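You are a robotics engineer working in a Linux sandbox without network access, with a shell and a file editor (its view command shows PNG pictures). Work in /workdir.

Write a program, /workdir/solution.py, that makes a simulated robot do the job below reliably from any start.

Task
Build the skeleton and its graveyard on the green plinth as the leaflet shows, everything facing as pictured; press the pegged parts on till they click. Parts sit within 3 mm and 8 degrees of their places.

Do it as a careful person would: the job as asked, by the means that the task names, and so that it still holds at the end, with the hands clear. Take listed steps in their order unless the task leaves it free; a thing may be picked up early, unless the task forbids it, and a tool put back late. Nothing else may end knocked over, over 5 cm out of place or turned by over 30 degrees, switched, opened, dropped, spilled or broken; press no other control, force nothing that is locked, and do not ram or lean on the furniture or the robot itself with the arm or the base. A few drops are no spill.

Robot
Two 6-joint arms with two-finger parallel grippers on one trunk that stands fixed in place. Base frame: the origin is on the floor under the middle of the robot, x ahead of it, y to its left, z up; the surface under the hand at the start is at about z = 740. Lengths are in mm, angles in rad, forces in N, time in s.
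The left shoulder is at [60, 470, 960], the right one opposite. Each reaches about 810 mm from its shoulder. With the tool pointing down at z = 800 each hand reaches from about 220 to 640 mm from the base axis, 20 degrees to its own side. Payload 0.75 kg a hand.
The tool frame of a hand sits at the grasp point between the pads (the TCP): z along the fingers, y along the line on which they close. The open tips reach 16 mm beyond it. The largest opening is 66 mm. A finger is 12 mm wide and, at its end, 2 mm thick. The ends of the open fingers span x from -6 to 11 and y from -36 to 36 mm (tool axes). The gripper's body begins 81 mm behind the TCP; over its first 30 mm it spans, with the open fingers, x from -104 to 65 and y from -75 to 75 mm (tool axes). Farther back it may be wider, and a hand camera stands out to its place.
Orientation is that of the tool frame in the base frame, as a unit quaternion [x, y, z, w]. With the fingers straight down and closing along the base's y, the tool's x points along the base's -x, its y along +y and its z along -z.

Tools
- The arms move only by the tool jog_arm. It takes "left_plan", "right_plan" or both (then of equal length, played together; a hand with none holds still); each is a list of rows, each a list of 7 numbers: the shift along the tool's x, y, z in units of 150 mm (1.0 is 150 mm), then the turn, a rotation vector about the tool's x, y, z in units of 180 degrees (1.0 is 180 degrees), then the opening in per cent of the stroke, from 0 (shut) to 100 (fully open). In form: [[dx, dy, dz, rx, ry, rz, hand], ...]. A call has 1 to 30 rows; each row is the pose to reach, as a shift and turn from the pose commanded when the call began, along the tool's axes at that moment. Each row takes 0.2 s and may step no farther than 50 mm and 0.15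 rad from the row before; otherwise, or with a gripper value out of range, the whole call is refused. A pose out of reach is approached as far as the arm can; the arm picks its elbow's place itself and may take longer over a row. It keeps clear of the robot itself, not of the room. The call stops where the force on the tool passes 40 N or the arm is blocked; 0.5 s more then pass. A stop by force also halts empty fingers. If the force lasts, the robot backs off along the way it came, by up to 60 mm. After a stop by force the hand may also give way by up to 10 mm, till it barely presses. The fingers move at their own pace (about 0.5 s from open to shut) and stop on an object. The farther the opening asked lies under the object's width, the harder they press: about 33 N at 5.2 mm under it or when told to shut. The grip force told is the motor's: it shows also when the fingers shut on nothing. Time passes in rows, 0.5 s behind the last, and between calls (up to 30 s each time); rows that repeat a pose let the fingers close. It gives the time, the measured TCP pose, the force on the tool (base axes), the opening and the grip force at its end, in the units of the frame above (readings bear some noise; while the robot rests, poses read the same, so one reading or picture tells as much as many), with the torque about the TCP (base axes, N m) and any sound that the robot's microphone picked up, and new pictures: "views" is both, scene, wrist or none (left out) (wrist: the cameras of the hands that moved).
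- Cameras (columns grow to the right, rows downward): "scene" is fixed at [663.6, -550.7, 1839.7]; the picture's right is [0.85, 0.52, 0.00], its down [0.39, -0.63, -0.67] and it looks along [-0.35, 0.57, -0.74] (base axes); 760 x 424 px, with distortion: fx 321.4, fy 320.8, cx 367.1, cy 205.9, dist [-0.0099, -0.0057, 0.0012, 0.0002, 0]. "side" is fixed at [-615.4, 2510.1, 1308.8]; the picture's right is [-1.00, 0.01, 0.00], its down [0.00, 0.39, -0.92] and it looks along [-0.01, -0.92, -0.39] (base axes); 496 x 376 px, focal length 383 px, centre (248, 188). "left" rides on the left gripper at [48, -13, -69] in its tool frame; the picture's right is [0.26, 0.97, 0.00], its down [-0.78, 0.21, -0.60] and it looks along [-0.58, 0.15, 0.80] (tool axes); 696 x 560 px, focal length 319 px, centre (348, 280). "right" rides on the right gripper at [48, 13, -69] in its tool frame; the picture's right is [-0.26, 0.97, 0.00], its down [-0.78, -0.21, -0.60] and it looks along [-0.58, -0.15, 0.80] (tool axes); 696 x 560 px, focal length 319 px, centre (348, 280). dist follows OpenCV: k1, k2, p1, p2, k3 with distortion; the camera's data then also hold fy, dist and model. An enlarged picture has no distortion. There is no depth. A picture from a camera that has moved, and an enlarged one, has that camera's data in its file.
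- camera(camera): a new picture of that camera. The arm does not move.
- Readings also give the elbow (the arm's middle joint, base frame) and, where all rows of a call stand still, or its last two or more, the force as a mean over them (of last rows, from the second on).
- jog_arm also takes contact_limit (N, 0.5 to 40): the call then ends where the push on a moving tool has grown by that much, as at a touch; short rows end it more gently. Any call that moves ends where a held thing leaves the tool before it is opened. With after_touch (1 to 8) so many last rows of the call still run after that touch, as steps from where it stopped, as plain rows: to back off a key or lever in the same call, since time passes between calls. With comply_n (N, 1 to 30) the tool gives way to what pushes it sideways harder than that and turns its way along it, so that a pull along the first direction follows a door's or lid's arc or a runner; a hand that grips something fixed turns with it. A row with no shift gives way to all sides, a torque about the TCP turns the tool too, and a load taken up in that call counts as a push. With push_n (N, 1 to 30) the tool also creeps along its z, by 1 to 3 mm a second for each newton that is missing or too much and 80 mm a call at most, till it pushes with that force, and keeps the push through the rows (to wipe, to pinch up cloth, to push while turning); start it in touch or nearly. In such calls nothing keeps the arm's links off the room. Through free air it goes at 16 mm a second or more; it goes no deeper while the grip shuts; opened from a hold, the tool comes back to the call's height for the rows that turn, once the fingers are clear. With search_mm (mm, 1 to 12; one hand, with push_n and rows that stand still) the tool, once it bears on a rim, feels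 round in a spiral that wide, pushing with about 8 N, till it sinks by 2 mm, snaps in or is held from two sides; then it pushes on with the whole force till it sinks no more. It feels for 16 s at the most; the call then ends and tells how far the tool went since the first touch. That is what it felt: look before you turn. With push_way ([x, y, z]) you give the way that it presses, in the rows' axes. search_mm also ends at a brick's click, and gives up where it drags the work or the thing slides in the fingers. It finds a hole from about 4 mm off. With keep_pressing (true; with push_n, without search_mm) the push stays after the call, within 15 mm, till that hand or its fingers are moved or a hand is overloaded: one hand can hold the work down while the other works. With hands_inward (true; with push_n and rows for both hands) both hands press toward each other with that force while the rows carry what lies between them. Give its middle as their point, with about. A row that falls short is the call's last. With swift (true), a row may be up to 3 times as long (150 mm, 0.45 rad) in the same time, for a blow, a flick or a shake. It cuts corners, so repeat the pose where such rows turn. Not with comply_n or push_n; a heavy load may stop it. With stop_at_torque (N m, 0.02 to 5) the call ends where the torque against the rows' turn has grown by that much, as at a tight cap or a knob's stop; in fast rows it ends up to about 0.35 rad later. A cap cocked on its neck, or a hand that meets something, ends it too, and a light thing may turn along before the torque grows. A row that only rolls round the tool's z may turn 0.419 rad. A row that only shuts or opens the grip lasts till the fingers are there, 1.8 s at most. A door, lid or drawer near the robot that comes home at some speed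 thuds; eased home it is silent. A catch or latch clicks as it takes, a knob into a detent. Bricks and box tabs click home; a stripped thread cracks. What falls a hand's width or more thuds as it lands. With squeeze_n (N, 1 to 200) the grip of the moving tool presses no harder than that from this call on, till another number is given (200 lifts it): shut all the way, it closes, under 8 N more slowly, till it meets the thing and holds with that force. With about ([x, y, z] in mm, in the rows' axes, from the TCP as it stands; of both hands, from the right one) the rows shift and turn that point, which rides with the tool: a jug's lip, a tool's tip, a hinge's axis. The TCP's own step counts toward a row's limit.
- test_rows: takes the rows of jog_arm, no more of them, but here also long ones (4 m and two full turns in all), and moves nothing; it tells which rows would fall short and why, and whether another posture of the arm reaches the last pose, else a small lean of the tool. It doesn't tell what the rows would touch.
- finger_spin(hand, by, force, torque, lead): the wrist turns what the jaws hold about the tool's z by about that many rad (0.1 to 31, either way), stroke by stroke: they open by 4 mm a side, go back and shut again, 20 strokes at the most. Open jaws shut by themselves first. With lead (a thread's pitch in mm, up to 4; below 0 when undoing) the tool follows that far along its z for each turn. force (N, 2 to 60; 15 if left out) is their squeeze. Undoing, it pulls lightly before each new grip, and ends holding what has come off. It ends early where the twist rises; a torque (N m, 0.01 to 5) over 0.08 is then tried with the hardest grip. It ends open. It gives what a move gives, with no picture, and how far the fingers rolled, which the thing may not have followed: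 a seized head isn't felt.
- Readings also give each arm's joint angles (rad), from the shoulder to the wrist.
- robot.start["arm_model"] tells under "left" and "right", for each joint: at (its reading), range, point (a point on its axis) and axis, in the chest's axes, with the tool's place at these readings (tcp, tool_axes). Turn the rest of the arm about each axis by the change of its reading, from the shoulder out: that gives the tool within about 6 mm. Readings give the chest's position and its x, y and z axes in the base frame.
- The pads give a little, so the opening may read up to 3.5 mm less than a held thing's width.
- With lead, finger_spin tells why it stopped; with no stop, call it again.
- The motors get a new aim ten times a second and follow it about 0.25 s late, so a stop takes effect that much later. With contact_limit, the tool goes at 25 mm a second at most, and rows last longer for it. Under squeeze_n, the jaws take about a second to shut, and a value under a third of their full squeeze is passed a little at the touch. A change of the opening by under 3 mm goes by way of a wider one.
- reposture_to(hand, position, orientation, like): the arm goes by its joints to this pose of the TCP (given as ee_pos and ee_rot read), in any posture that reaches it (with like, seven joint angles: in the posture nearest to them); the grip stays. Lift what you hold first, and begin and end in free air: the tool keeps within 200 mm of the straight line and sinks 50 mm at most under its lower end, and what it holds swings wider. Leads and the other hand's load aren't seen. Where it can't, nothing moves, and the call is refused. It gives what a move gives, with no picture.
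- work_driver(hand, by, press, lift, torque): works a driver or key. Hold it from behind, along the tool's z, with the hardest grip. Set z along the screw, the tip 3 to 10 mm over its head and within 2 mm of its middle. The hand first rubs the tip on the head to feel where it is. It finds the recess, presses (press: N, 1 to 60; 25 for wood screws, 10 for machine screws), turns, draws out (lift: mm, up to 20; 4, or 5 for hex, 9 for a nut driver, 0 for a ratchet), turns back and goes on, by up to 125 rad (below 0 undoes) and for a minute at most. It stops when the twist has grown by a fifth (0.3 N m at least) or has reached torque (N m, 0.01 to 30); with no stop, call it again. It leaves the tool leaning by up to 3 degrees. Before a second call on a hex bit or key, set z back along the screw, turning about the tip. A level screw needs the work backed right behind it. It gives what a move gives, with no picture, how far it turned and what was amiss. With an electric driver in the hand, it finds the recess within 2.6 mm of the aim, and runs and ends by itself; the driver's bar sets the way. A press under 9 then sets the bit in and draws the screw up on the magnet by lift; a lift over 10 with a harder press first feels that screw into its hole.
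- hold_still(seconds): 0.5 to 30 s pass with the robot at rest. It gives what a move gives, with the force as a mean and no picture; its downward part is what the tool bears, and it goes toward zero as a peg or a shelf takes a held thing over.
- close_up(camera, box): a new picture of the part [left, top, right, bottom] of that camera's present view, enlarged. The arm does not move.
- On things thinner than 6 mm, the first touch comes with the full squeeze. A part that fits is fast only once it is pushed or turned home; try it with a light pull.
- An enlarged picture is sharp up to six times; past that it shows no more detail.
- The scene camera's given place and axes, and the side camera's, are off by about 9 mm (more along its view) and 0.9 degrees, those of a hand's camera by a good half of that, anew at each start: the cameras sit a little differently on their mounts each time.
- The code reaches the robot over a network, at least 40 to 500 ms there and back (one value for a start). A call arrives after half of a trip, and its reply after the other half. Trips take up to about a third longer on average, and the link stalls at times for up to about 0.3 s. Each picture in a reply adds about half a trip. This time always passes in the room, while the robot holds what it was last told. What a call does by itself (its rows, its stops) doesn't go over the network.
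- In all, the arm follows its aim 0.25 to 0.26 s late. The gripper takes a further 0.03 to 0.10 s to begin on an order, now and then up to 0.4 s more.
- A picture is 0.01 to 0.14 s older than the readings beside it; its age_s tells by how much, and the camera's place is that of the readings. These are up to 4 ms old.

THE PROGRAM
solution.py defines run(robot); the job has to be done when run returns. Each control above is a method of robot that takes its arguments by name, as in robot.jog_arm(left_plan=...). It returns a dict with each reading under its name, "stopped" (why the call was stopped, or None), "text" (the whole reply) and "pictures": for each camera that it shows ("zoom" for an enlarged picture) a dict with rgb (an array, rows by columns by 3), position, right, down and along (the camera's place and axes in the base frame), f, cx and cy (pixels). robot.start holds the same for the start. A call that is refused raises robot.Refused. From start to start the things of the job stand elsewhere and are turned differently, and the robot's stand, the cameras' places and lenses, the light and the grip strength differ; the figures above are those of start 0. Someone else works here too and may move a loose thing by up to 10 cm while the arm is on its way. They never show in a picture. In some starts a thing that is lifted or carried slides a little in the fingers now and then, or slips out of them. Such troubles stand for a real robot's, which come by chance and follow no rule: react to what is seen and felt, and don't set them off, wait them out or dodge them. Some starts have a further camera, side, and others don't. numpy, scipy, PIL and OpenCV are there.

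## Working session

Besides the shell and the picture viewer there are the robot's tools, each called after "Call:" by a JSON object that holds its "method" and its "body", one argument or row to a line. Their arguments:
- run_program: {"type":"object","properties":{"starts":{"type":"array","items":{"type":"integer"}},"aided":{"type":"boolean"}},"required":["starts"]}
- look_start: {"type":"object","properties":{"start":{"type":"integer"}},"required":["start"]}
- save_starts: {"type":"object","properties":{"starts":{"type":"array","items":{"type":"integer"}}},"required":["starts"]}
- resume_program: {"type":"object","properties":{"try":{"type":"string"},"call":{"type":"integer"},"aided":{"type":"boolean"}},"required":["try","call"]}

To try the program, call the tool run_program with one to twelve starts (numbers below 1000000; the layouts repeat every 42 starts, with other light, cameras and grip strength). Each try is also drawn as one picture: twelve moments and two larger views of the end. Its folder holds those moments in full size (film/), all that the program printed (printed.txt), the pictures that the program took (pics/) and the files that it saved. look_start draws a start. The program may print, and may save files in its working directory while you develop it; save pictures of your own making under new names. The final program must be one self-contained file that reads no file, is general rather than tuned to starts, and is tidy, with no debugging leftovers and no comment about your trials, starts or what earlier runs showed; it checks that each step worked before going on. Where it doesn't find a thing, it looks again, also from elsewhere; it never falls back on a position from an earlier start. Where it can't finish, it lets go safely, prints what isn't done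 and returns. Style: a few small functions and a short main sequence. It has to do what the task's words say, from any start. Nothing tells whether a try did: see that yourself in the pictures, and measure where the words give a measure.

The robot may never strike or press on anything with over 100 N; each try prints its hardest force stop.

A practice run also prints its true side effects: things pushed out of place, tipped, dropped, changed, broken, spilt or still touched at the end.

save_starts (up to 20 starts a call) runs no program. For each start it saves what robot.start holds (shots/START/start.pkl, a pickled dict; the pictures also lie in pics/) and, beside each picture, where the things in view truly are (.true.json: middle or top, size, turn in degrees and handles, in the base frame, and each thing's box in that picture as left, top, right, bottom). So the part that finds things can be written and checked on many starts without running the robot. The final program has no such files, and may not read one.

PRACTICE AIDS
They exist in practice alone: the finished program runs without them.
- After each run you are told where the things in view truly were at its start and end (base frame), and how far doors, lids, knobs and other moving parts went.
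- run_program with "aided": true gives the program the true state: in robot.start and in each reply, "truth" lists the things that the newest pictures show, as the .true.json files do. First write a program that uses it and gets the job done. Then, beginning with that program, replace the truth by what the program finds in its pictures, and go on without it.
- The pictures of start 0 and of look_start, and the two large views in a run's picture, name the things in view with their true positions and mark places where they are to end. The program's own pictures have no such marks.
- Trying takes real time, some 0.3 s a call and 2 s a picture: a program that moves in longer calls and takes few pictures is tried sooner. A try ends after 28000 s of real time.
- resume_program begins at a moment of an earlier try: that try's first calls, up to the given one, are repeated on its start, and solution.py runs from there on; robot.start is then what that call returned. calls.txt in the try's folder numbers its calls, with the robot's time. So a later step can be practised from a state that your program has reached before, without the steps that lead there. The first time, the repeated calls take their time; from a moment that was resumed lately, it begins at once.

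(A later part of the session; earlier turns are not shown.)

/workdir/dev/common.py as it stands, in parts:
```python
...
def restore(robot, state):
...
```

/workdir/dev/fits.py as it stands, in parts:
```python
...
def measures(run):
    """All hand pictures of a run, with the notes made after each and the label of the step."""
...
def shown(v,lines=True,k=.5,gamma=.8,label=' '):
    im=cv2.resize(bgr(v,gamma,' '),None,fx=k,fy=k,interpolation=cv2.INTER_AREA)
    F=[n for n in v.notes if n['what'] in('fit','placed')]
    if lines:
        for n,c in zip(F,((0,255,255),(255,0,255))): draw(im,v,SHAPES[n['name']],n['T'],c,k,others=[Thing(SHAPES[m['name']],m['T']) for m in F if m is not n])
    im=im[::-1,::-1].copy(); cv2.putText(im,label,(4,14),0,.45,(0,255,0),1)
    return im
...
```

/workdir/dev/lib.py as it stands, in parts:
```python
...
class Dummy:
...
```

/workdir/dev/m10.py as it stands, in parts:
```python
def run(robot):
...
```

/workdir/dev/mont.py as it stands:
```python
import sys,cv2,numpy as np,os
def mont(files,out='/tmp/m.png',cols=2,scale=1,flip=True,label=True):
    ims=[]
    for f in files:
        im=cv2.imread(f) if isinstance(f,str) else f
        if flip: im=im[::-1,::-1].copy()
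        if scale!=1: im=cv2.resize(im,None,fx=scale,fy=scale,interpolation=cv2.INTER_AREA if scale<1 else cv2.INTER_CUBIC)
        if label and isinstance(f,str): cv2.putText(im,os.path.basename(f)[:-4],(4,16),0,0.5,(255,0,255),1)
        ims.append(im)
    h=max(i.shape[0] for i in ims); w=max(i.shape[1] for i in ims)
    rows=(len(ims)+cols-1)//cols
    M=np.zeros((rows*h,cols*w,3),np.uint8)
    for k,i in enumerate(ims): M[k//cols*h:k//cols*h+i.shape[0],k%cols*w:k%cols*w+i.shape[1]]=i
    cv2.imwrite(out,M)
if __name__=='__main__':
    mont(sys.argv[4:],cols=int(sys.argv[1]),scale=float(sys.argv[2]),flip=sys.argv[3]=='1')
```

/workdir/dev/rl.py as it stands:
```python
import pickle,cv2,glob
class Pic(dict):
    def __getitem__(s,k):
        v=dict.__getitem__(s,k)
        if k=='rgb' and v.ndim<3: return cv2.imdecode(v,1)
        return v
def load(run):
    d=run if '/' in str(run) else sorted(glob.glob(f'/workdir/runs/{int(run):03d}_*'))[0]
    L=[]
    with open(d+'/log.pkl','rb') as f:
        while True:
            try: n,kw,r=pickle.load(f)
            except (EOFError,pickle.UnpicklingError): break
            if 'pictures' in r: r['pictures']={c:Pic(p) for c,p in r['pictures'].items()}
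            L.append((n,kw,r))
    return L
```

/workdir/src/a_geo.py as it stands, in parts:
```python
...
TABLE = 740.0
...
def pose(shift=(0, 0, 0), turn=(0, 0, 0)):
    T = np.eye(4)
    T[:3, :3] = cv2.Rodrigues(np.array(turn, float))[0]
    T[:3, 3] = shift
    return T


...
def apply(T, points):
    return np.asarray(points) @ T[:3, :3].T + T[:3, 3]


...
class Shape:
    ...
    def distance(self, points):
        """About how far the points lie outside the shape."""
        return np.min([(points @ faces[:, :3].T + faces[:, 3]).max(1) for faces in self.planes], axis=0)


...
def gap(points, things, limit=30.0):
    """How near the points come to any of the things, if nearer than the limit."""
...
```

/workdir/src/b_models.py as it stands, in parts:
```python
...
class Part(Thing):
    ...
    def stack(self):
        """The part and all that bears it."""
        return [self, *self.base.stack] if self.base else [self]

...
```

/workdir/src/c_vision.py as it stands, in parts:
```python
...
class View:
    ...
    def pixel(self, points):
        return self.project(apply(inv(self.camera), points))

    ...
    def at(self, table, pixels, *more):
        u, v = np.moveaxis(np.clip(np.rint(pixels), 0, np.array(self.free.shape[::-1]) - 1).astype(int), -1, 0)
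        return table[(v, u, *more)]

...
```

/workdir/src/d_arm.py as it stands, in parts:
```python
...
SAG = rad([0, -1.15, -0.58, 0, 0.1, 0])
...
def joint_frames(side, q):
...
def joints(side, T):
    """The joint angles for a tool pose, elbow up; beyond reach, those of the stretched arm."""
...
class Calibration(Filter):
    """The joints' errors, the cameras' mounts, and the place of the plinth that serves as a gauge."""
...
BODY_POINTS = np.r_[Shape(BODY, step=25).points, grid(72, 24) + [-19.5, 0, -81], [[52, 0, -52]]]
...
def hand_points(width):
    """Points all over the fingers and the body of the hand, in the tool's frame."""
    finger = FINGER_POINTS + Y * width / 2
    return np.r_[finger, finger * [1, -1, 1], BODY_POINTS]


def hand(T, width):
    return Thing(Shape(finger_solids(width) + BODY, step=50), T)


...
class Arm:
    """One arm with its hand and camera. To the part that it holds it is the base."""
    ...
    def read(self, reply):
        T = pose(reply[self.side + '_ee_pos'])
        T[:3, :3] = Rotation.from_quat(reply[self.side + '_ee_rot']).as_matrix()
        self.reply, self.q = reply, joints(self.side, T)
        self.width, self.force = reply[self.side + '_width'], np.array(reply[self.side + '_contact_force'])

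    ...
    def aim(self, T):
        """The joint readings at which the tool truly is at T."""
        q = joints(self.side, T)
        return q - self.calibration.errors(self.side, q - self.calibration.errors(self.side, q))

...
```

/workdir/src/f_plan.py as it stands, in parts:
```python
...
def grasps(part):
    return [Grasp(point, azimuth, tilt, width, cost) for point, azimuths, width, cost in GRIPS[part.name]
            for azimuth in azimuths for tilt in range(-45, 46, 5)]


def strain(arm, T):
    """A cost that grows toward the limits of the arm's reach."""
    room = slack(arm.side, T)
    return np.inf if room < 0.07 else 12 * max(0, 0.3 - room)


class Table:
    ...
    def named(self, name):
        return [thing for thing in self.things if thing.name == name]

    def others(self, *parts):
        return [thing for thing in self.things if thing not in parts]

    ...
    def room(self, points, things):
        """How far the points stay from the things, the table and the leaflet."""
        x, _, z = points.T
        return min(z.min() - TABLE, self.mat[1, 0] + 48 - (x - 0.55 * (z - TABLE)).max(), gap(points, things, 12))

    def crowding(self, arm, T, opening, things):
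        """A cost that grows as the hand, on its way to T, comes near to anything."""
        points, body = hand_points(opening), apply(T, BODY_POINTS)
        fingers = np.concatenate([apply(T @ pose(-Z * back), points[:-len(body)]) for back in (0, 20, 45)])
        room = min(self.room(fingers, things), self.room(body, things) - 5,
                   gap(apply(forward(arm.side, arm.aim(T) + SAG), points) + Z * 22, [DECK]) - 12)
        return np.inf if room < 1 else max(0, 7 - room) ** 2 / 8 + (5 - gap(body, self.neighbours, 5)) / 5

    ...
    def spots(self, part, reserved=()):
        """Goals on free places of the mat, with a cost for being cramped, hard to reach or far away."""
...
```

```bash
cd /workdir/dev; python fits.py 034_8:survey 034_7:leg 034_14:survey 2>&1 | cut -c1-900; awk '/===== LEG/{f=1} f' ../runs/034_start7/out.txt | head -22 | cut -c1-200
```

```text
034_8:survey ['0l', '1l', '2l', '3l', '4r', '5r', '6r', '7r', '8r', '9r', '10r', '11r', '12r', '13r', '14r', '15l', '16l', '17l', '18l', '19l', '20l', '21l', '22l', '23l', '24l', '25l', '26l', '27l', '28l', '29l', '30l', '31l', '32l', '33l', '34l', '35l', '36l', '37l', '38l', '39l', '40l', '41l', '42l', '43l', '44l', '45l', '46r', '47r', '48r', '49r', '50r', '51r', '52r', '53r', '54r', '55r', '56r', '57r', '58r', '59r']
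034_7:leg ['0lra', '1lle', '2lle', '3lle', '4lpl', '5rpl', '6lplle', '7rplle', '8rpl', '9lplle', '10rplle', '11lle', '12lpl', '13rpl', '14lplle', '15rplle', '16rpl', '17lplle', '18rplle', '19lle', '20lpl', '21rpl', '22lplle', '23rplle', '24rpl', '25lplle', '26rplle', '27lle', '28lpl', '29rpl', '30lplle', '31rplle', '32rpl', '33lplle', '34rplle', '35lle', '36lpl', '37rpl', '38lplle', '39rplle', '40rpl', '41lplle', '42rplle', '43lle', '44lpl', '45rpl', '46lplle', '47rplle', '48rpl', '49lplle', '50rplle', '51lle', '52lpl', '53rpl', '54lplle', '55rplle', '56rpl', '57lplle', '58rplle', '59lle']
034_14:survey ['0l', '1l', '2l', '3l', '4r', '5r', '6r', '7r', '8r', '9r', '10r', '11r', '12r', '13r', '14r', '15l', '16l', '17l', '18l', '19l', '20l', '21l', '22l', '23l', '24l', '25l', '26l']
===== LEG call 660 real 1704
  plan leg left cost 4.85 tilt 5 w 8 from [540.3 131.3] goal [307.1   3.3  -3.1]
  locate rack 0.56 10.33 [-2.   1.5 -2.2 -0.1  0.2  0.1]
  sighted leg 0.56 [-3.6  0.1  1.1 -0.7 -0.1  0.1]
  sighted leg 0.63 [-1.9 -0.4  2.8  0.1  0.3  0.2]
  width 7.0 8 [-1.1  0.   1.2]
  feel 0.48 0.57 10.83 16.7 [-8.5  0.3  9.3  1.2 -5.5  0.7]
  lock left 0.76 1834.0 [-1.1  0.2  0.6 -0.2 -0.  -0.1]
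  watch 0.2 270 [ 0.   1.  -0.3] [ 0.3 -0.9  1.9  1.5  1.2 -1.5]
  lock right 0.67 1911.92 [ 0.9  2.2 -1.5  0.3 -0.3  0.1]
  measure [-0.5 -0.5 24.1 -0.3 -0.4 -0.3] dH [ 0.3  0.7 -0.7 -0.1 -0.3  0.3] dB [ 0.2  0.2 -0.2] [-0.7 -0.2  0. ] 0.67 0.80 0.56 0.68 0.27! 0.54
  TROUBLE in insert: the leg and its seat cannot be made out
  watch 0.78 340 [ 0.8  0.2 -0.5] [ 2.  -1.2  2.  -1.3  1.2 -2.3]
  lock right 0.67 2536.46 [ 2.6  0.1 -1.2  0.1  0.  -0.1]
  measure [-1.6 -1.3 23.1 -0.4  0.1  0.2] dH [ 0.  -1.1 -0.4  0.5 -0.   0. ] dB [-0.4 -0.  -0.3] [-0.  -0.1  0.1] 0.67 0.82 0.55 0.61 0.30! 0.60
  TROUBLE in insert: the leg and its seat cannot be made out
TROUBLE Trouble('the leg would not go in')
  feel 0.5 0.55 12.66 14.69 [  4.6   1.    5.9  -0.7 -11.6   1.8]
  lock left 0.77 1407.78 [-1.2  0.3  0.5 -0.2 -0.  -0. ]
  watch 0.83 340 [ 0.6  0.6 -0.5] [ 1.9 -1.3  2.3 -1.4  1.1  0.2]
  lock right 0.67 3498.83 [ 1.   0.6 -3.4  0.3 -0.3 -0.1]
  measure [-0.7  0.2 23.3 -0.1  0.3 -0.1] dH [ 0.6  0.3 -0.   0.   0.4 -0.1] dB [ 0.1 -0.2 -0.2] [-0.2 -0.1 -0.1] 0.68 0.84 0.60 0.63 0.34! 0.60
```

```bash
cd /workdir/dev; rm -f /tmp/m.png; python fits.py 034_7:leg:1,2,3,r4,4,6,7,r7,10,r10,11,15 2>&1 | tail -3
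```

```text
(no output)
```

View /tmp/m.png

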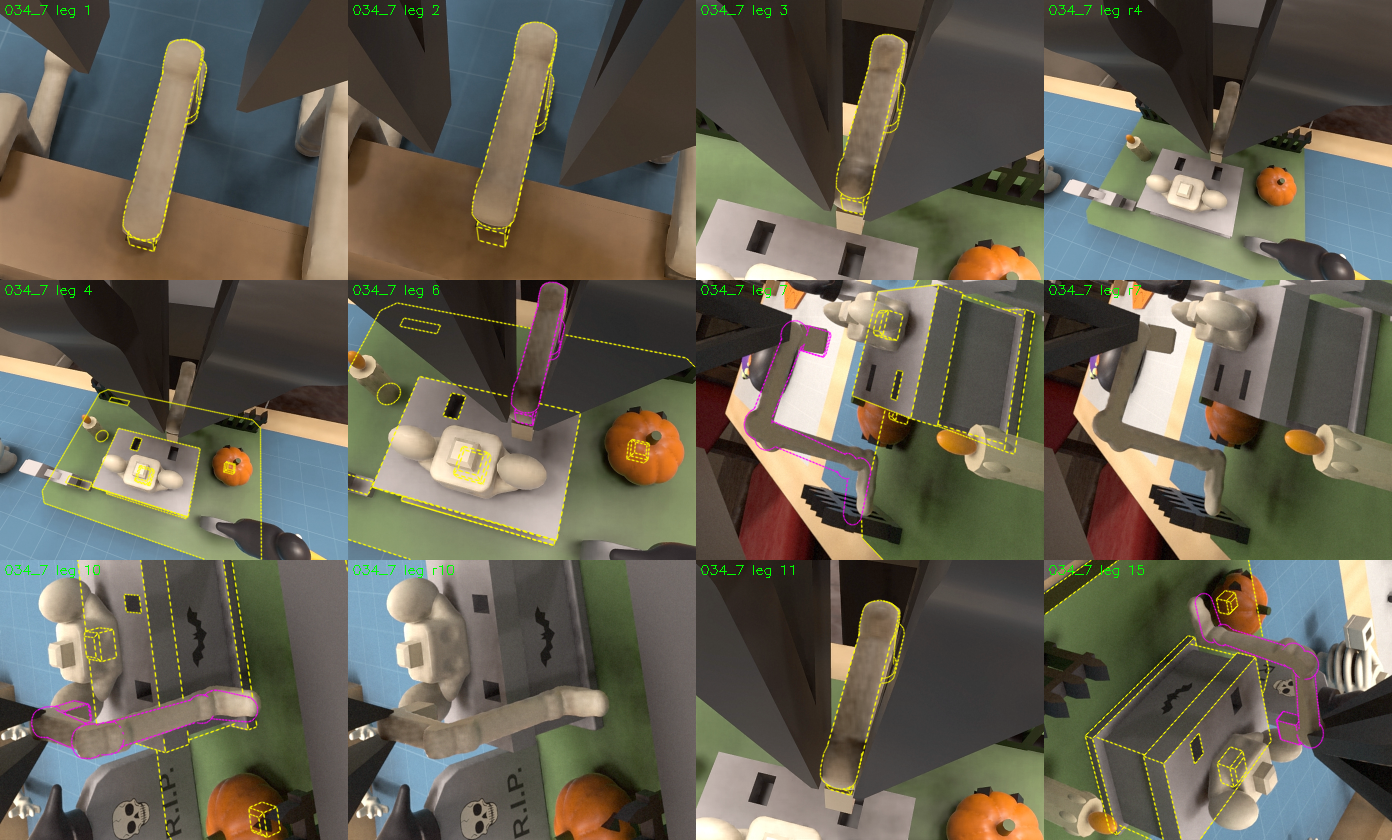

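```bash
cd /workdir; for s in 10 11 12 13; do echo "--- $s"; grep -B3 "TROUBLE in\|STOP\|TROUBLE Lost\|otherwise" runs/034_start$s/out.txt | grep -v "^--\|watch\|TROUBLE Trouble\|aimed" | sed 's/ dH.*\] \[[^]]*\]//' | cut -c1-190 | head -24; done
```

```text
--- 10
  lock right 0.66 1717.73 [ 3.3 -0.7  1.7 -0.8 -0.2  0.2]
  measure [-1.7  0.2 24.  -0.  -0.3  0.9] 0.52 0.71 0.54 0.77 0.33! 0.57
  TROUBLE in insert: the leg and its seat cannot be made out
  lock right 0.65 3256.42 [-0.4 -0.9  1.5  0.1 -0.  -0.3]
  measure [-0.6 -1.1 22.7 -0.4  0.1  0.4] 0.52 0.72 0.49 0.63 0.28! 0.49
  TROUBLE in insert: the leg and its seat cannot be made out
===== RIBCAGE call 924 real 2101
   refused row 6: the arm would meet the other arm; short by 22.0 mm and 0.052 ra
   refused row 6: the arm would meet the other arm; short by 22.0 mm and 0.052 ra
STOP stopped in row 12 (right hand): the arm was blocked; the commanded pose is now the measured one [-1.2 -1.   1.4  0.7  1.5 -1.1] [ 0.2 16.   1.2] left joints allow a turn about the tool'
  lock left 0.63 2234.73 [ 0.4 -1.3 -1.7  0.7  0.2 -0.3]
  lock right 0.44 1256.58 [2.8 1.6 2.2 0.  0.1 2.5]
  TROUBLE in insert: plinth
--- 11
  lock right 0.7 2319.85 [ 1.1  0.6  0.3 -0.2  0.6  0.3]
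  measure [ 0.4 -0.9 25.6 -0.3  0.2  0.5] 0.65 0.70 0.61 0.63 0.31! 0.57
  TROUBLE in insert: the arm and its seat cannot be made out
  lock right 0.69 3226.81 [ 0.7 -1.9 -0.3 -0.1  0.2  0.1]
  measure [ 0.   0.8 24.8 -0.  -0.1 -0. ] 0.64 0.70 0.58 0.59 0.33! 0.57
  TROUBLE in insert: the arm and its seat cannot be made out
===== HAT call 1121 real 2513
  plan hat right cost 0.62 tilt -5 w 26 from [ 526.5 -403.2] goal [330.4   7.1  -2.6]
  locate hat 0.79 8.51 [  1.5   0.2  -0.7   0.    0.9 -15.8]
--- 12
  measure [-0.2 -0.1  5.5 -0.5 -0.1 -0.2] 0.56 0.93 0.59 0.62 0.55 0.61
    press 2 [-1.   0.2  0.5 -0.5 -0.1 -0.2] [-1.2 -0.9  7.3] 10.8
  measure [-0.7  0.1  1.  -0.6 -0.3 -0.2] 0.54 0.93! 0.58 0.62 0.60! 0.62
  TROUBLE in insert: the candle and its seat cannot be made out
  sighted leg 0.54 [-3.4 -0.1  2.4 -0.9  0.4  0.5]
  sighted leg 0.63 [-1.6 -0.3  2.4  0.1 -0.1 -0.2]
  width 0.0 8 [-0.8  0.   3.3]
TROUBLE Lost(leg)
  lock right 0.62 1989.13 [-1.7  1.3  0.5  0.1 -0.1 -0.3]
  measure [-1.3  0.9 22.5 -0.1  0.3  0.1] 0.66 0.82 0.49 0.70 0.28! 0.62
  TROUBLE in insert: the leg and its seat cannot be made out
  lock right 0.54 2954.04 [-1.4 -2.6  0.7 -0.2 -0.3  0.3]
  measure [-0.2  0.3 25.6 -0.   0.1  0.2] 0.69 0.93 0.54 0.72 0.30! 0.65
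  TROUBLE in insert: the leg and its seat cannot be made out
--- 13
  measure [-0.8  0.1 20.6  0.7 -0.   0.4] 0.62 0.72 0.53 0.63 0.43 0.75
  measure [ 0.1  0.7 11.1  0.2 -0.1  0.6] 0.61 0.77 0.52 0.60 0.37! 0.73
  TROUBLE in insert: the skull and its seat cannot be made out
===== HAT call 1057 real 2663
  plan hat right cost 0.13 tilt 0 w 26 from [ 279.  -223.7] goal [331.5  -5.1  -1.6]
  locate hat 0.0 0.0 [ 0.  0.  0.  0.  0. -0.]
TROUBLE Lost(hat)
```

```bash
cd /workdir/dev; cat > t30.py <<'E'
from lib import *
import collections,glob
from common import true_pose
Z0=dict(fence=12,cross=12,gravestone=12,candle=12,leg=40,arm=40.8)
R=collections.defaultdict(list)
for d in sorted(glob.glob('/workdir/runs/034_start*')):
    L=load(d); seq=[]
    for n,kw,r in L:
        if n=='note' and kw['what']=='fit' and 'j' not in kw:
            z=kw['T'][2,3]-TABLE-Z0.get(kw['name'],0)
            if abs(z)<9 and kw['name']!='plinth':
                k=sum(1 for s in seq[-2:] if s==kw['name']) if seq and seq[-1]==kw['name'] else 0
                R[kw['name'],k].append(z)
            seq.append(kw['name'])
for k in sorted(R): print(k,len(R[k]),np.round([np.mean(R[k]),np.std(R[k])],1),end='; ')
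E
python t30.py; echo; cat ../runs/034*/out.txt | grep "^  width" | awk '{a[$3]=a[$3]" "$2} END{for(k in a)print k,substr(a[k],1,150)}'; rm -f /tmp/m.png; python fits.py 034_14:survey:15,16,21,22 034_13:skull:7,9,r9,8 | tail -2
```

```text
('arm', 0) 8 [-1.4  1.1]; ('arm', 1) 8 [-0.9  1.7]; ('backbone', 0) 6 [-0.3  1.3]; ('backbone', 1) 6 [-0.5  1.4]; ('backbone', 2) 6 [-0.9  1.4]; ('candle', 0) 8 [-0.6  2. ]; ('candle', 1) 8 [0.3 2.8]; ('cross', 0) 8 [-1.8  1.1]; ('cross', 1) 8 [-2.1  1.1]; ('fence', 0) 16 [-0.4  0.8]; ('fence', 1) 16 [0.2 0.8]; ('gravestone', 0) 14 [-0.9  1.9]; ('gravestone', 1) 14 [-0.9  1.7]; ('hat', 0) 7 [0.8 0.9]; ('hat', 1) 7 [1.3 1. ]; ('hat', 2) 9 [1.  1.2]; ('leg', 0) 10 [0.2 0.9]; ('leg', 1) 10 [2.3 1.2]; ('pelvis', 0) 8 [0.3 0.4]; ('pelvis', 1) 7 [0.3 0.3]; ('pelvis', 2) 9 [0.1 0.4]; ('pumpkin', 0) 7 [-0.1  0.5]; ('pumpkin', 1) 7 [0.  0.5]; ('pumpkin', 2) 10 [0. 1.]; ('rack', 0) 18 [-1.7  0.9]; ('raven', 0) 7 [0.3 0.7]; ('raven', 1) 7 [0.8 0.7]; ('raven', 2) 16 [0.8 0.6]; ('ribcage', 0) 8 [-1.2  0.7]; ('ribcage', 1) 8 [-1.2  0.7]; ('ribcage', 2) 8 [-1.2  0.8]; ('skull', 0) 8 [1.3 0.8]; ('skull', 1) 8 [1.2 0.8]; ('skull', 2) 8 [0.6 0.9]; ('tray', 0) 40 [-1.4  1.2]; 
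6  5.3 5.3 5.6 5.4 5.4 5.2 5.5 5.5 5.3 5.3 5.3 5.3 5.5 5.5 5.3 5.3
8  7.2 6.8 6.8 6.8 6.8 6.8 7.2 7.0 7.0 7.0 7.0 6.8 7.0 6.8 0.0 6.8 6.8 6.8 6.8 7.3 6.9 6.9 6.9 6.9 6.9 7.1 6.9 7.2 6.8 7.3 7.1 7.0 7.1 6.8
12  10.8 10.8 10.8 11.1 10.8 11.0 11.1 10.8
15  13.7 13.6 13.9 13.7 13.9 13.8 13.7 13.7 14.0 13.9
18  17.9 18.0 18.0 17.8 18.1 18.1
20  17.9 17.9 18.0 17.8 18.1 18.0
26  25.3 25.6 25.4 24.8 25.6 25.4 25.3
33  32.7 31.0 32.8 31.2 32.6 31.0 31.3 32.8 31.3 32.7 32.7 32.7 30.9 32.9 31.0 31.0
39  38.8 38.8 38.8 38.8 38.9 38.9 38.8
46  45.4 44.0 43.6 43.7 45.3 44.1 43.7 42.5
49  49.4
```

View /tmp/m.png

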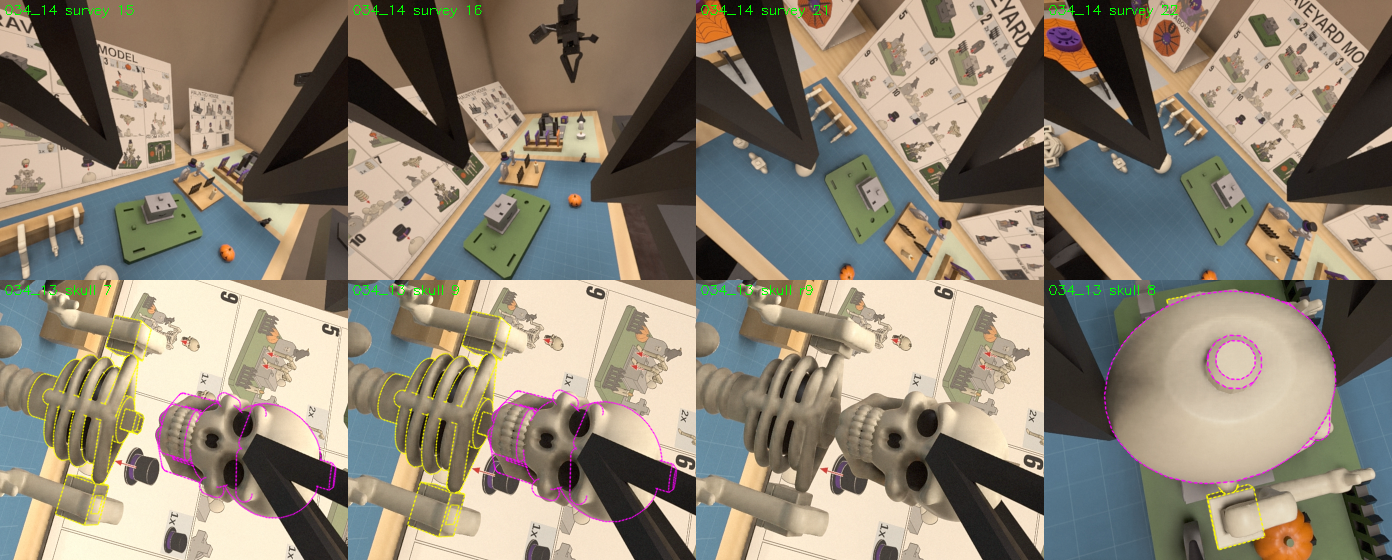

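```bash
cd /workdir/dev; cat lib.py | head -30; cat > t31.py <<'E'
from lib import *
from common import restore
import common,lib
for k,v in vars(lib).items(): setattr(common,k,v) if not k.startswith('__') and k not in('restore','checkpoint','things') else 0
L=load('/workdir/runs/034_start9')
st=[kw for n,kw,r in L if n=='note' and kw['what']=='state'][-1]['state']
class R(Dummy):
    def camera(s,camera): return {'pictures':{camera:s.start['pictures'][camera]}}
t=common.restore(R(L[0][2]),st)[0]
print(t.mat,[(p.name,p.T[:2,3].round()) for p in t.things if not p.base])
p=t.named('pumpkin')[0]; a=t.arms[1]; th=t.others(p)
res=[]
for g in grasps(p):
    T=p.T@g.T
    if strain(a,T)<9:
        points, body = hand_points(g.opening), apply(T, BODY_POINTS)
        fingers = np.concatenate([apply(T @ pose(-Z * back), points[:-len(body)]) for back in (0, 20, 45)])
        res.append((t.crowding(a,T,g.opening,th),g.tilt,strain(a,T),t.room(fingers,th),t.room(fingers,[]),t.room(body,th),t.room(body,[])))
print(len(res)); print(np.array(sorted(res,key=lambda r:-min(r[3],r[5]-5))[:6]).round(1))
print(len(t.spots(p)))
E
python t31.py
```

```text
import sys,pickle,json,glob,os
sys.path.insert(0,'/workdir/dev')
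from rl import load
from mont import mont
for _f in sorted(glob.glob('/workdir/src/[a-x]_*.py')): exec(compile(open(_f).read(),_f,'exec'))
np.set_printoptions(precision=2,suppress=True,linewidth=220)
def log(*a): print(*[round(float(x), 2) if isinstance(x, (float, np.floating)) else x for x in a])
def draw(im,view,shape,T,col=(255,0,255),k=1,org=(0,0),others=()):
    i=outline(view,shape,T,others)[0]; d=shape.tangents[i]*shape.lengths[i,None]*.3
    for a,b in zip(view.pixel(apply(T,shape.points[i]-d))-org,view.pixel(apply(T,shape.points[i]+d))-org):
        if np.abs(np.r_[a,b]).max()<5000: cv2.line(im,tuple(np.int32(((a+.5)*k-.5)*16)),tuple(np.int32(((b+.5)*k-.5)*16)),col,1,cv2.LINE_AA,4)
    return im
def crop(view,shape,T,size=340,pad=1.25,lines=True,others=(),col=(255,0,255)):
    p=view.pixel(apply(T,shape.corners)); c=(p.min(0)+p.max(0))/2; h=max(np.ptp(p,axis=0).max()*pad/2,10); org=c-h; k=size/2/h
    im=cv2.warpAffine(view.rgb[...,::-1],np.array([[k,0,(.5-org[0])*k-.5],[0,k,(.5-org[1])*k-.5]]),(size,size),flags=cv2.INTER_CUBIC)
    return draw(im,view,shape,T,col,k,org,others) if lines else im
class Dummy:
    def __init__(s,start): s.start=start
def replay(run):
    """Arms with the final calibration of a logged run, and its pictures as (note, side, view)."""
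    Lg=load(run); cal=Calibration(); arms={s:Arm(Dummy(Lg[0][2]),s,cal) for s in('left','right')}
    for n,kw,r in Lg:
        if n=='note' and kw['what']=='cal': cal.x,cal.P=kw['x'],kw['P']
    out=[]; note=None
    for n,kw,r in Lg:
        if n=='note': note=kw
        elif 'left_ee_pos' in r:
            for a in arms.values(): a.read(r)
        if n in('camera','close_up') and kw['camera'] in arms:
            a=arms[kw['camera']]; v=a.view(r['pictures'].get('zoom') or r['pictures'][kw['camera']]); v.note=note; v.side=a.side; v.tool=a.tool; v.width=a.width; out.append(v); note=NoneTraceback (most recent call last):
  File "/workdir/dev/t31.py", line 9, in <module>
    t=common.restore(R(L[0][2]),st)[0]
      ~~~~~~~~~~~~~~^^^^^^^^^^^^^^^
  File "/workdir/dev/common.py", line 29, in restore
    robot.note('cal', x=cal.x, P=cal.P)
    ^^^^^^^^^^
AttributeError: 'R' object has no attribute 'note'
```

```bash
cd /workdir/dev; cat >> lib.py <<'E'

D=np.array([1,1,1,57.3,57.3,57.3])
def state_table(run,label=None,k=-1):
    """The table as it was at a checkpoint, with a robot that allows everything."""
    L=load('/workdir/runs/'+run.replace('_','_start'))
    st=[kw for n,kw,r in L if n=='note' and kw['what']=='state' and label in(None,kw['label'])][k]['state']
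    class R(Dummy):
        def camera(s,camera): return {'pictures':{camera:s.start['pictures'][camera]}}
        def note(s,*a,**k): pass
        def test_rows(s,**k): return {'text':''}
    g=dict(globals()); exec(open('/workdir/dev/common.py').read(),g)
    t=g['restore'](R(L[0][2]),st)[0]
    for a in t.arms: a.q=a.aim(a.home); a.command=a.q+SAG
    return t
E
sed -i '2,9d' t31.py; sed -i '1a t=state_table("034_9")' t31.py; python t31.py
```

```text
[[ 187.5 -392.5]
 [ 552.5  202.5]] [('plinth', array([303., -14.])), ('tray', array([ 436., -306.])), ('rack', array([495., 111.])), ('ribcage', array([ 278., -302.])), ('skull', array([276., 161.])), ('pelvis', array([372., 162.])), ('backbone', array([537.,  95.])), ('pumpkin', array([ 590., -385.])), ('raven', array([ 552., -277.])), ('hat', array([ 227., -216.]))]
106
[[  inf  35.    1.8  -0.8  -0.8  12.   12. ]
 [  inf -35.    1.7  -0.9  -0.9   7.4  12. ]
 [  inf  30.    1.4  -0.9  -0.9  12.   12. ]
 [  inf  20.    0.   -0.9  -0.9   9.7   9.7]
 [  inf  25.    0.6  -1.   -1.   12.   12. ]
 [  inf -30.    1.3  -1.   -1.   12.   12. ]]
104
```

```bash
cd /workdir/dev; cat > t32.py <<'E'
from fits import *
ims=[]
for run,ks in(('9',(6,7)),('12',(2,6)),('10',(3,7)),('13',(3,7))):
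    V=measures('/workdir/runs/034_start'+run)
    t=state_table('034_'+run,k=0); print(run,t.mat.ravel())
    for k in ks:
        v=V[k]; im=shown(v,False,label=f'{run} {k}')[::-1,::-1].copy()
        for dx,c in((0,(0,255,255)),(48,(0,0,255)),(100,(255,0,255))):
            p=v.pixel(np.array([[t.mat[1,0]+dx,y,TABLE] for y in np.arange(-600,600,10)]))*.5
            for q in p:
                if abs(q).max()<999: cv2.circle(im,tuple(np.int32(q)),1,c,-1)
        ims.append(im[::-1,::-1].copy())
mont(ims,cols=4,flip=False)
E
rm -f /tmp/m.png; python t32.py
```

```text
9 [ 187.5 -392.5  552.5  202.5]
12 [ 292.5 -337.5  652.5  252.5]
10 [ 242.5 -337.5  602.5  252.5]
13 [ 187.5 -387.5  552.5  202.5]
```

View /tmp/m.png

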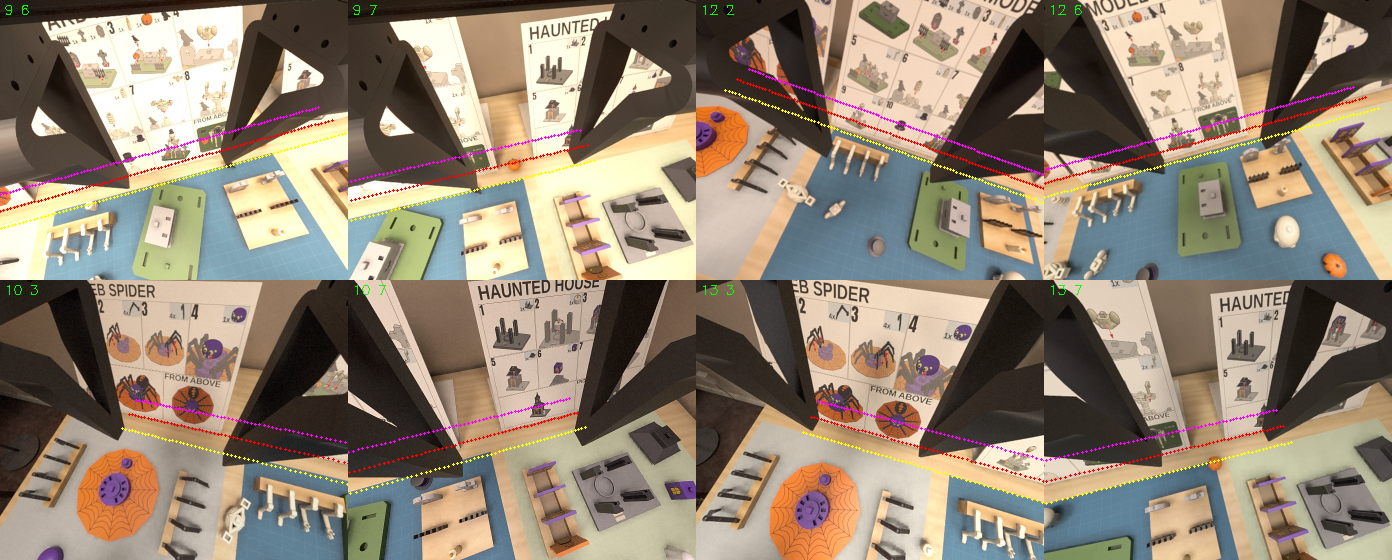

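```bash
cd /workdir/dev; cat > t33.py <<'E'
from fits import *
rows=[]
for run in('9','12','10','13','8'):
    V=measures('/workdir/runs/034_start'+run)
    t=state_table('034_'+run,k=0) if run!='8' else t
    (x0,y0),(x1,y1)=t.mat
    if run=='8': x1,y0,y1=552.5,-440,152
    yc=(y0+y1)/2
    Yg,Xg=np.meshgrid(yc+np.arange(450,-450,-2/3),x1+np.arange(100,-10,-2/3))
    P=np.stack([Xg,Yg,0*Xg+TABLE],-1); im=np.zeros(Xg.shape+(3,),np.uint8); best=np.full(Xg.shape,1e9)
    for k in range(8):
        v=V[k]; p=v.pixel(P.reshape(-1,3)).reshape(*Xg.shape,2); ok=v.at(v.free,p)>0
        d=np.where(ok,norm(P-v.camera[:3,3],axis=-1),1e9); w=cv2.remap(v.rgb[...,::-1].copy(),p.astype('f'),None,cv2.INTER_LINEAR)
        im[d<best]=w[d<best]; best=np.minimum(best,d)
    for dx in(0,40,60): im[int((100-dx)*1.5),::6]=(0,0,255)
    for dy in range(-400,401,50): cv2.putText(im,f'|{dy}',(int((450-dy)*1.5)-2,160),0,.35,(0,0,0),1)
    rows.append(im)
cv2.imwrite('/tmp/m.png',np.vstack(rows))
E
rm -f /tmp/m.png; python t33.py
```

```text
(no output)
```

View /tmp/m.png

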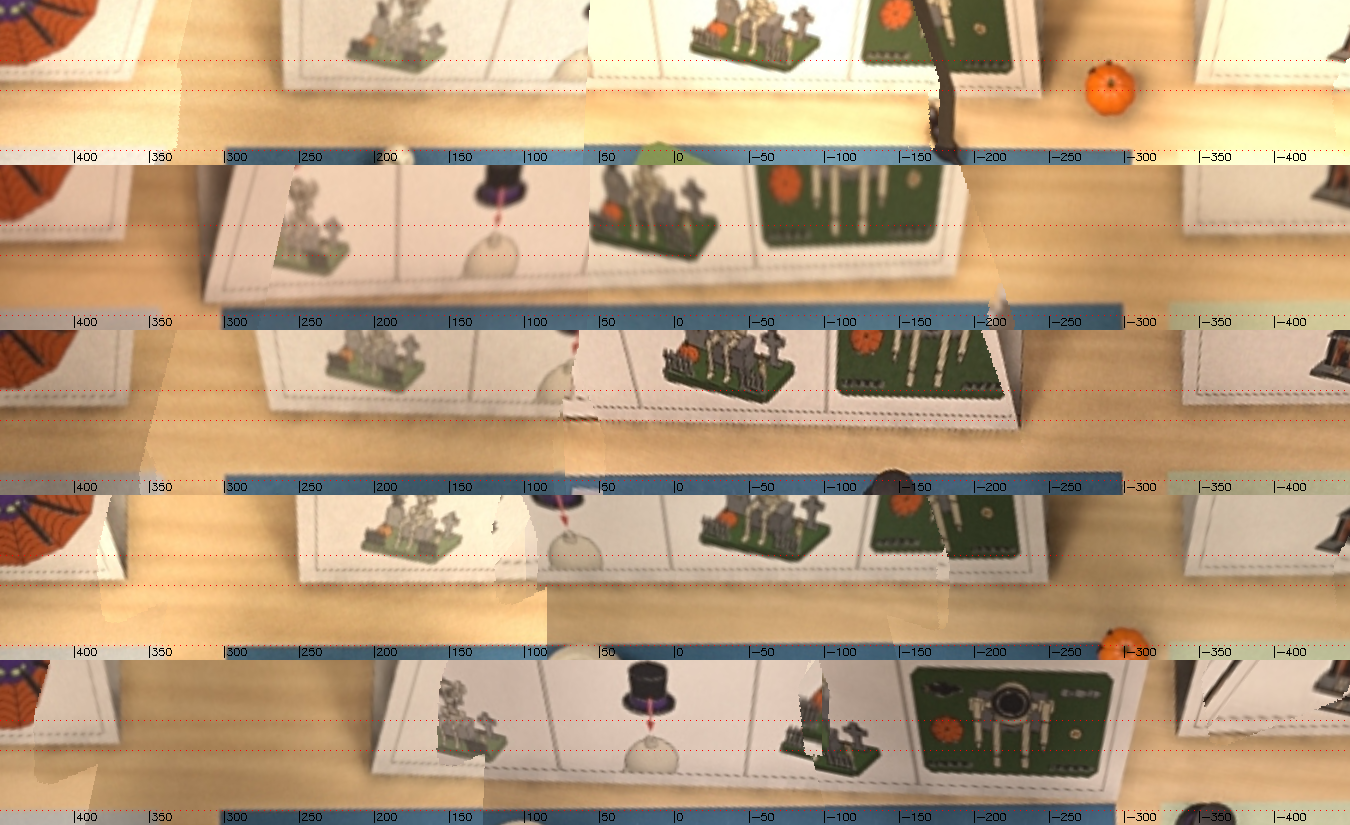

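```bash
cd /workdir/dev; cat > t34.py <<'E'
from lib import *
for run in ('10','6'):
    L=load('/workdir/runs/034_start'+run); cal=Calibration(); arms=[Arm(Dummy(L[0][2]),s,cal) for s in('left','right')]
    k=0; hist=[]
    for n,kw,r in L:
        if n=='note':
            if kw['what']=='cal': cal.x=kw['x']
            continue
        if 'left_ee_pos' in r:
            for a in arms: a.read(r)
            hist.append((k,[x[:1] for x in kw if 'plan' in x],[a.tool for a in arms],[a.q for a in arms],[a.width for a in arms]))
            if r.get('stopped') or 'out of reach' in r['text']: break
        k+=1
    for k,who,T,q,w in hist[-3:]:
        fr=[joint_frames(a.side,joints(a.side,t))[0] for a,t in zip(arms,T)]
        axes=[np.linspace(f[2][0],f[3][0],20) for f in fr]
        print(run,k,who,'L',T[0][:3,3].round(),T[0][:3,2],'R',T[1][:3,3].round(),T[1][:3,2],'hand-hand %.0f'%gap(apply(T[0],hand_points(w[0])),[hand(T[1],w[1])],200),'Lfore-Rhand %.0f Rfore-Lhand %.0f fore-fore %.0f'%(gap(axes[0],[hand(T[1],w[1])],300),gap(axes[1],[hand(T[0],w[0])],300),cdist(*axes).min()))
    P=apply(inv(T[1])@T[0],hand_points(w[0])); d=hand(np.eye(4),w[1]).shape.distance(P); print('   nearest: in L',hand_points(w[0])[d.argmin()],'in R',P[d.argmin()])
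E
python t34.py
```

```text
10 921 ['r'] L [162. -12. 905.] [ 0.86  0.06 -0.51] R [335.  -8. 843.] [ 0.  0. -1.] hand-hand 74 Lfore-Rhand 181 Rfore-Lhand 112 fore-fore 303
10 922 ['r'] L [162. -12. 905.] [ 0.86  0.06 -0.51] R [337.  -7. 887.] [ 0.01  0.01 -1.  ] hand-hand 75 Lfore-Rhand 177 Rfore-Lhand 121 fore-fore 311
10 930 ['l'] L [306. 117. 963.] [ 0.58  0.38 -0.72] R [341. -10. 886.] [ 0.01  0.01 -1.  ] hand-hand -34 Lfore-Rhand 71 Rfore-Lhand 23 fore-fore 154
   nearest: in L [-67.79 -78.   -81.  ] in R [   5.7   -31.78 -126.38]
6 586 ['r'] L [174.  41. 897.] [ 0.86  0.06 -0.5 ] R [348.  51. 833.] [ 0.01  0.1  -1.  ] hand-hand 73 Lfore-Rhand 186 Rfore-Lhand 109 fore-fore 304
6 587 ['r'] L [174.  41. 897.] [ 0.86  0.06 -0.5 ] R [349.  48. 874.] [ 0.01  0.1  -0.99] hand-hand 75 Lfore-Rhand 184 Rfore-Lhand 122 fore-fore 311
6 593 ['l'] L [297. 159. 933.] [ 0.55  0.41 -0.72] R [349.  48. 874.] [ 0.01  0.1  -0.99] hand-hand -38 Lfore-Rhand 82 Rfore-Lhand 37 fore-fore 163
   nearest: in L [-91.5 -72.  -81. ] in R [  -3.78  -24.65 -119.34]
```

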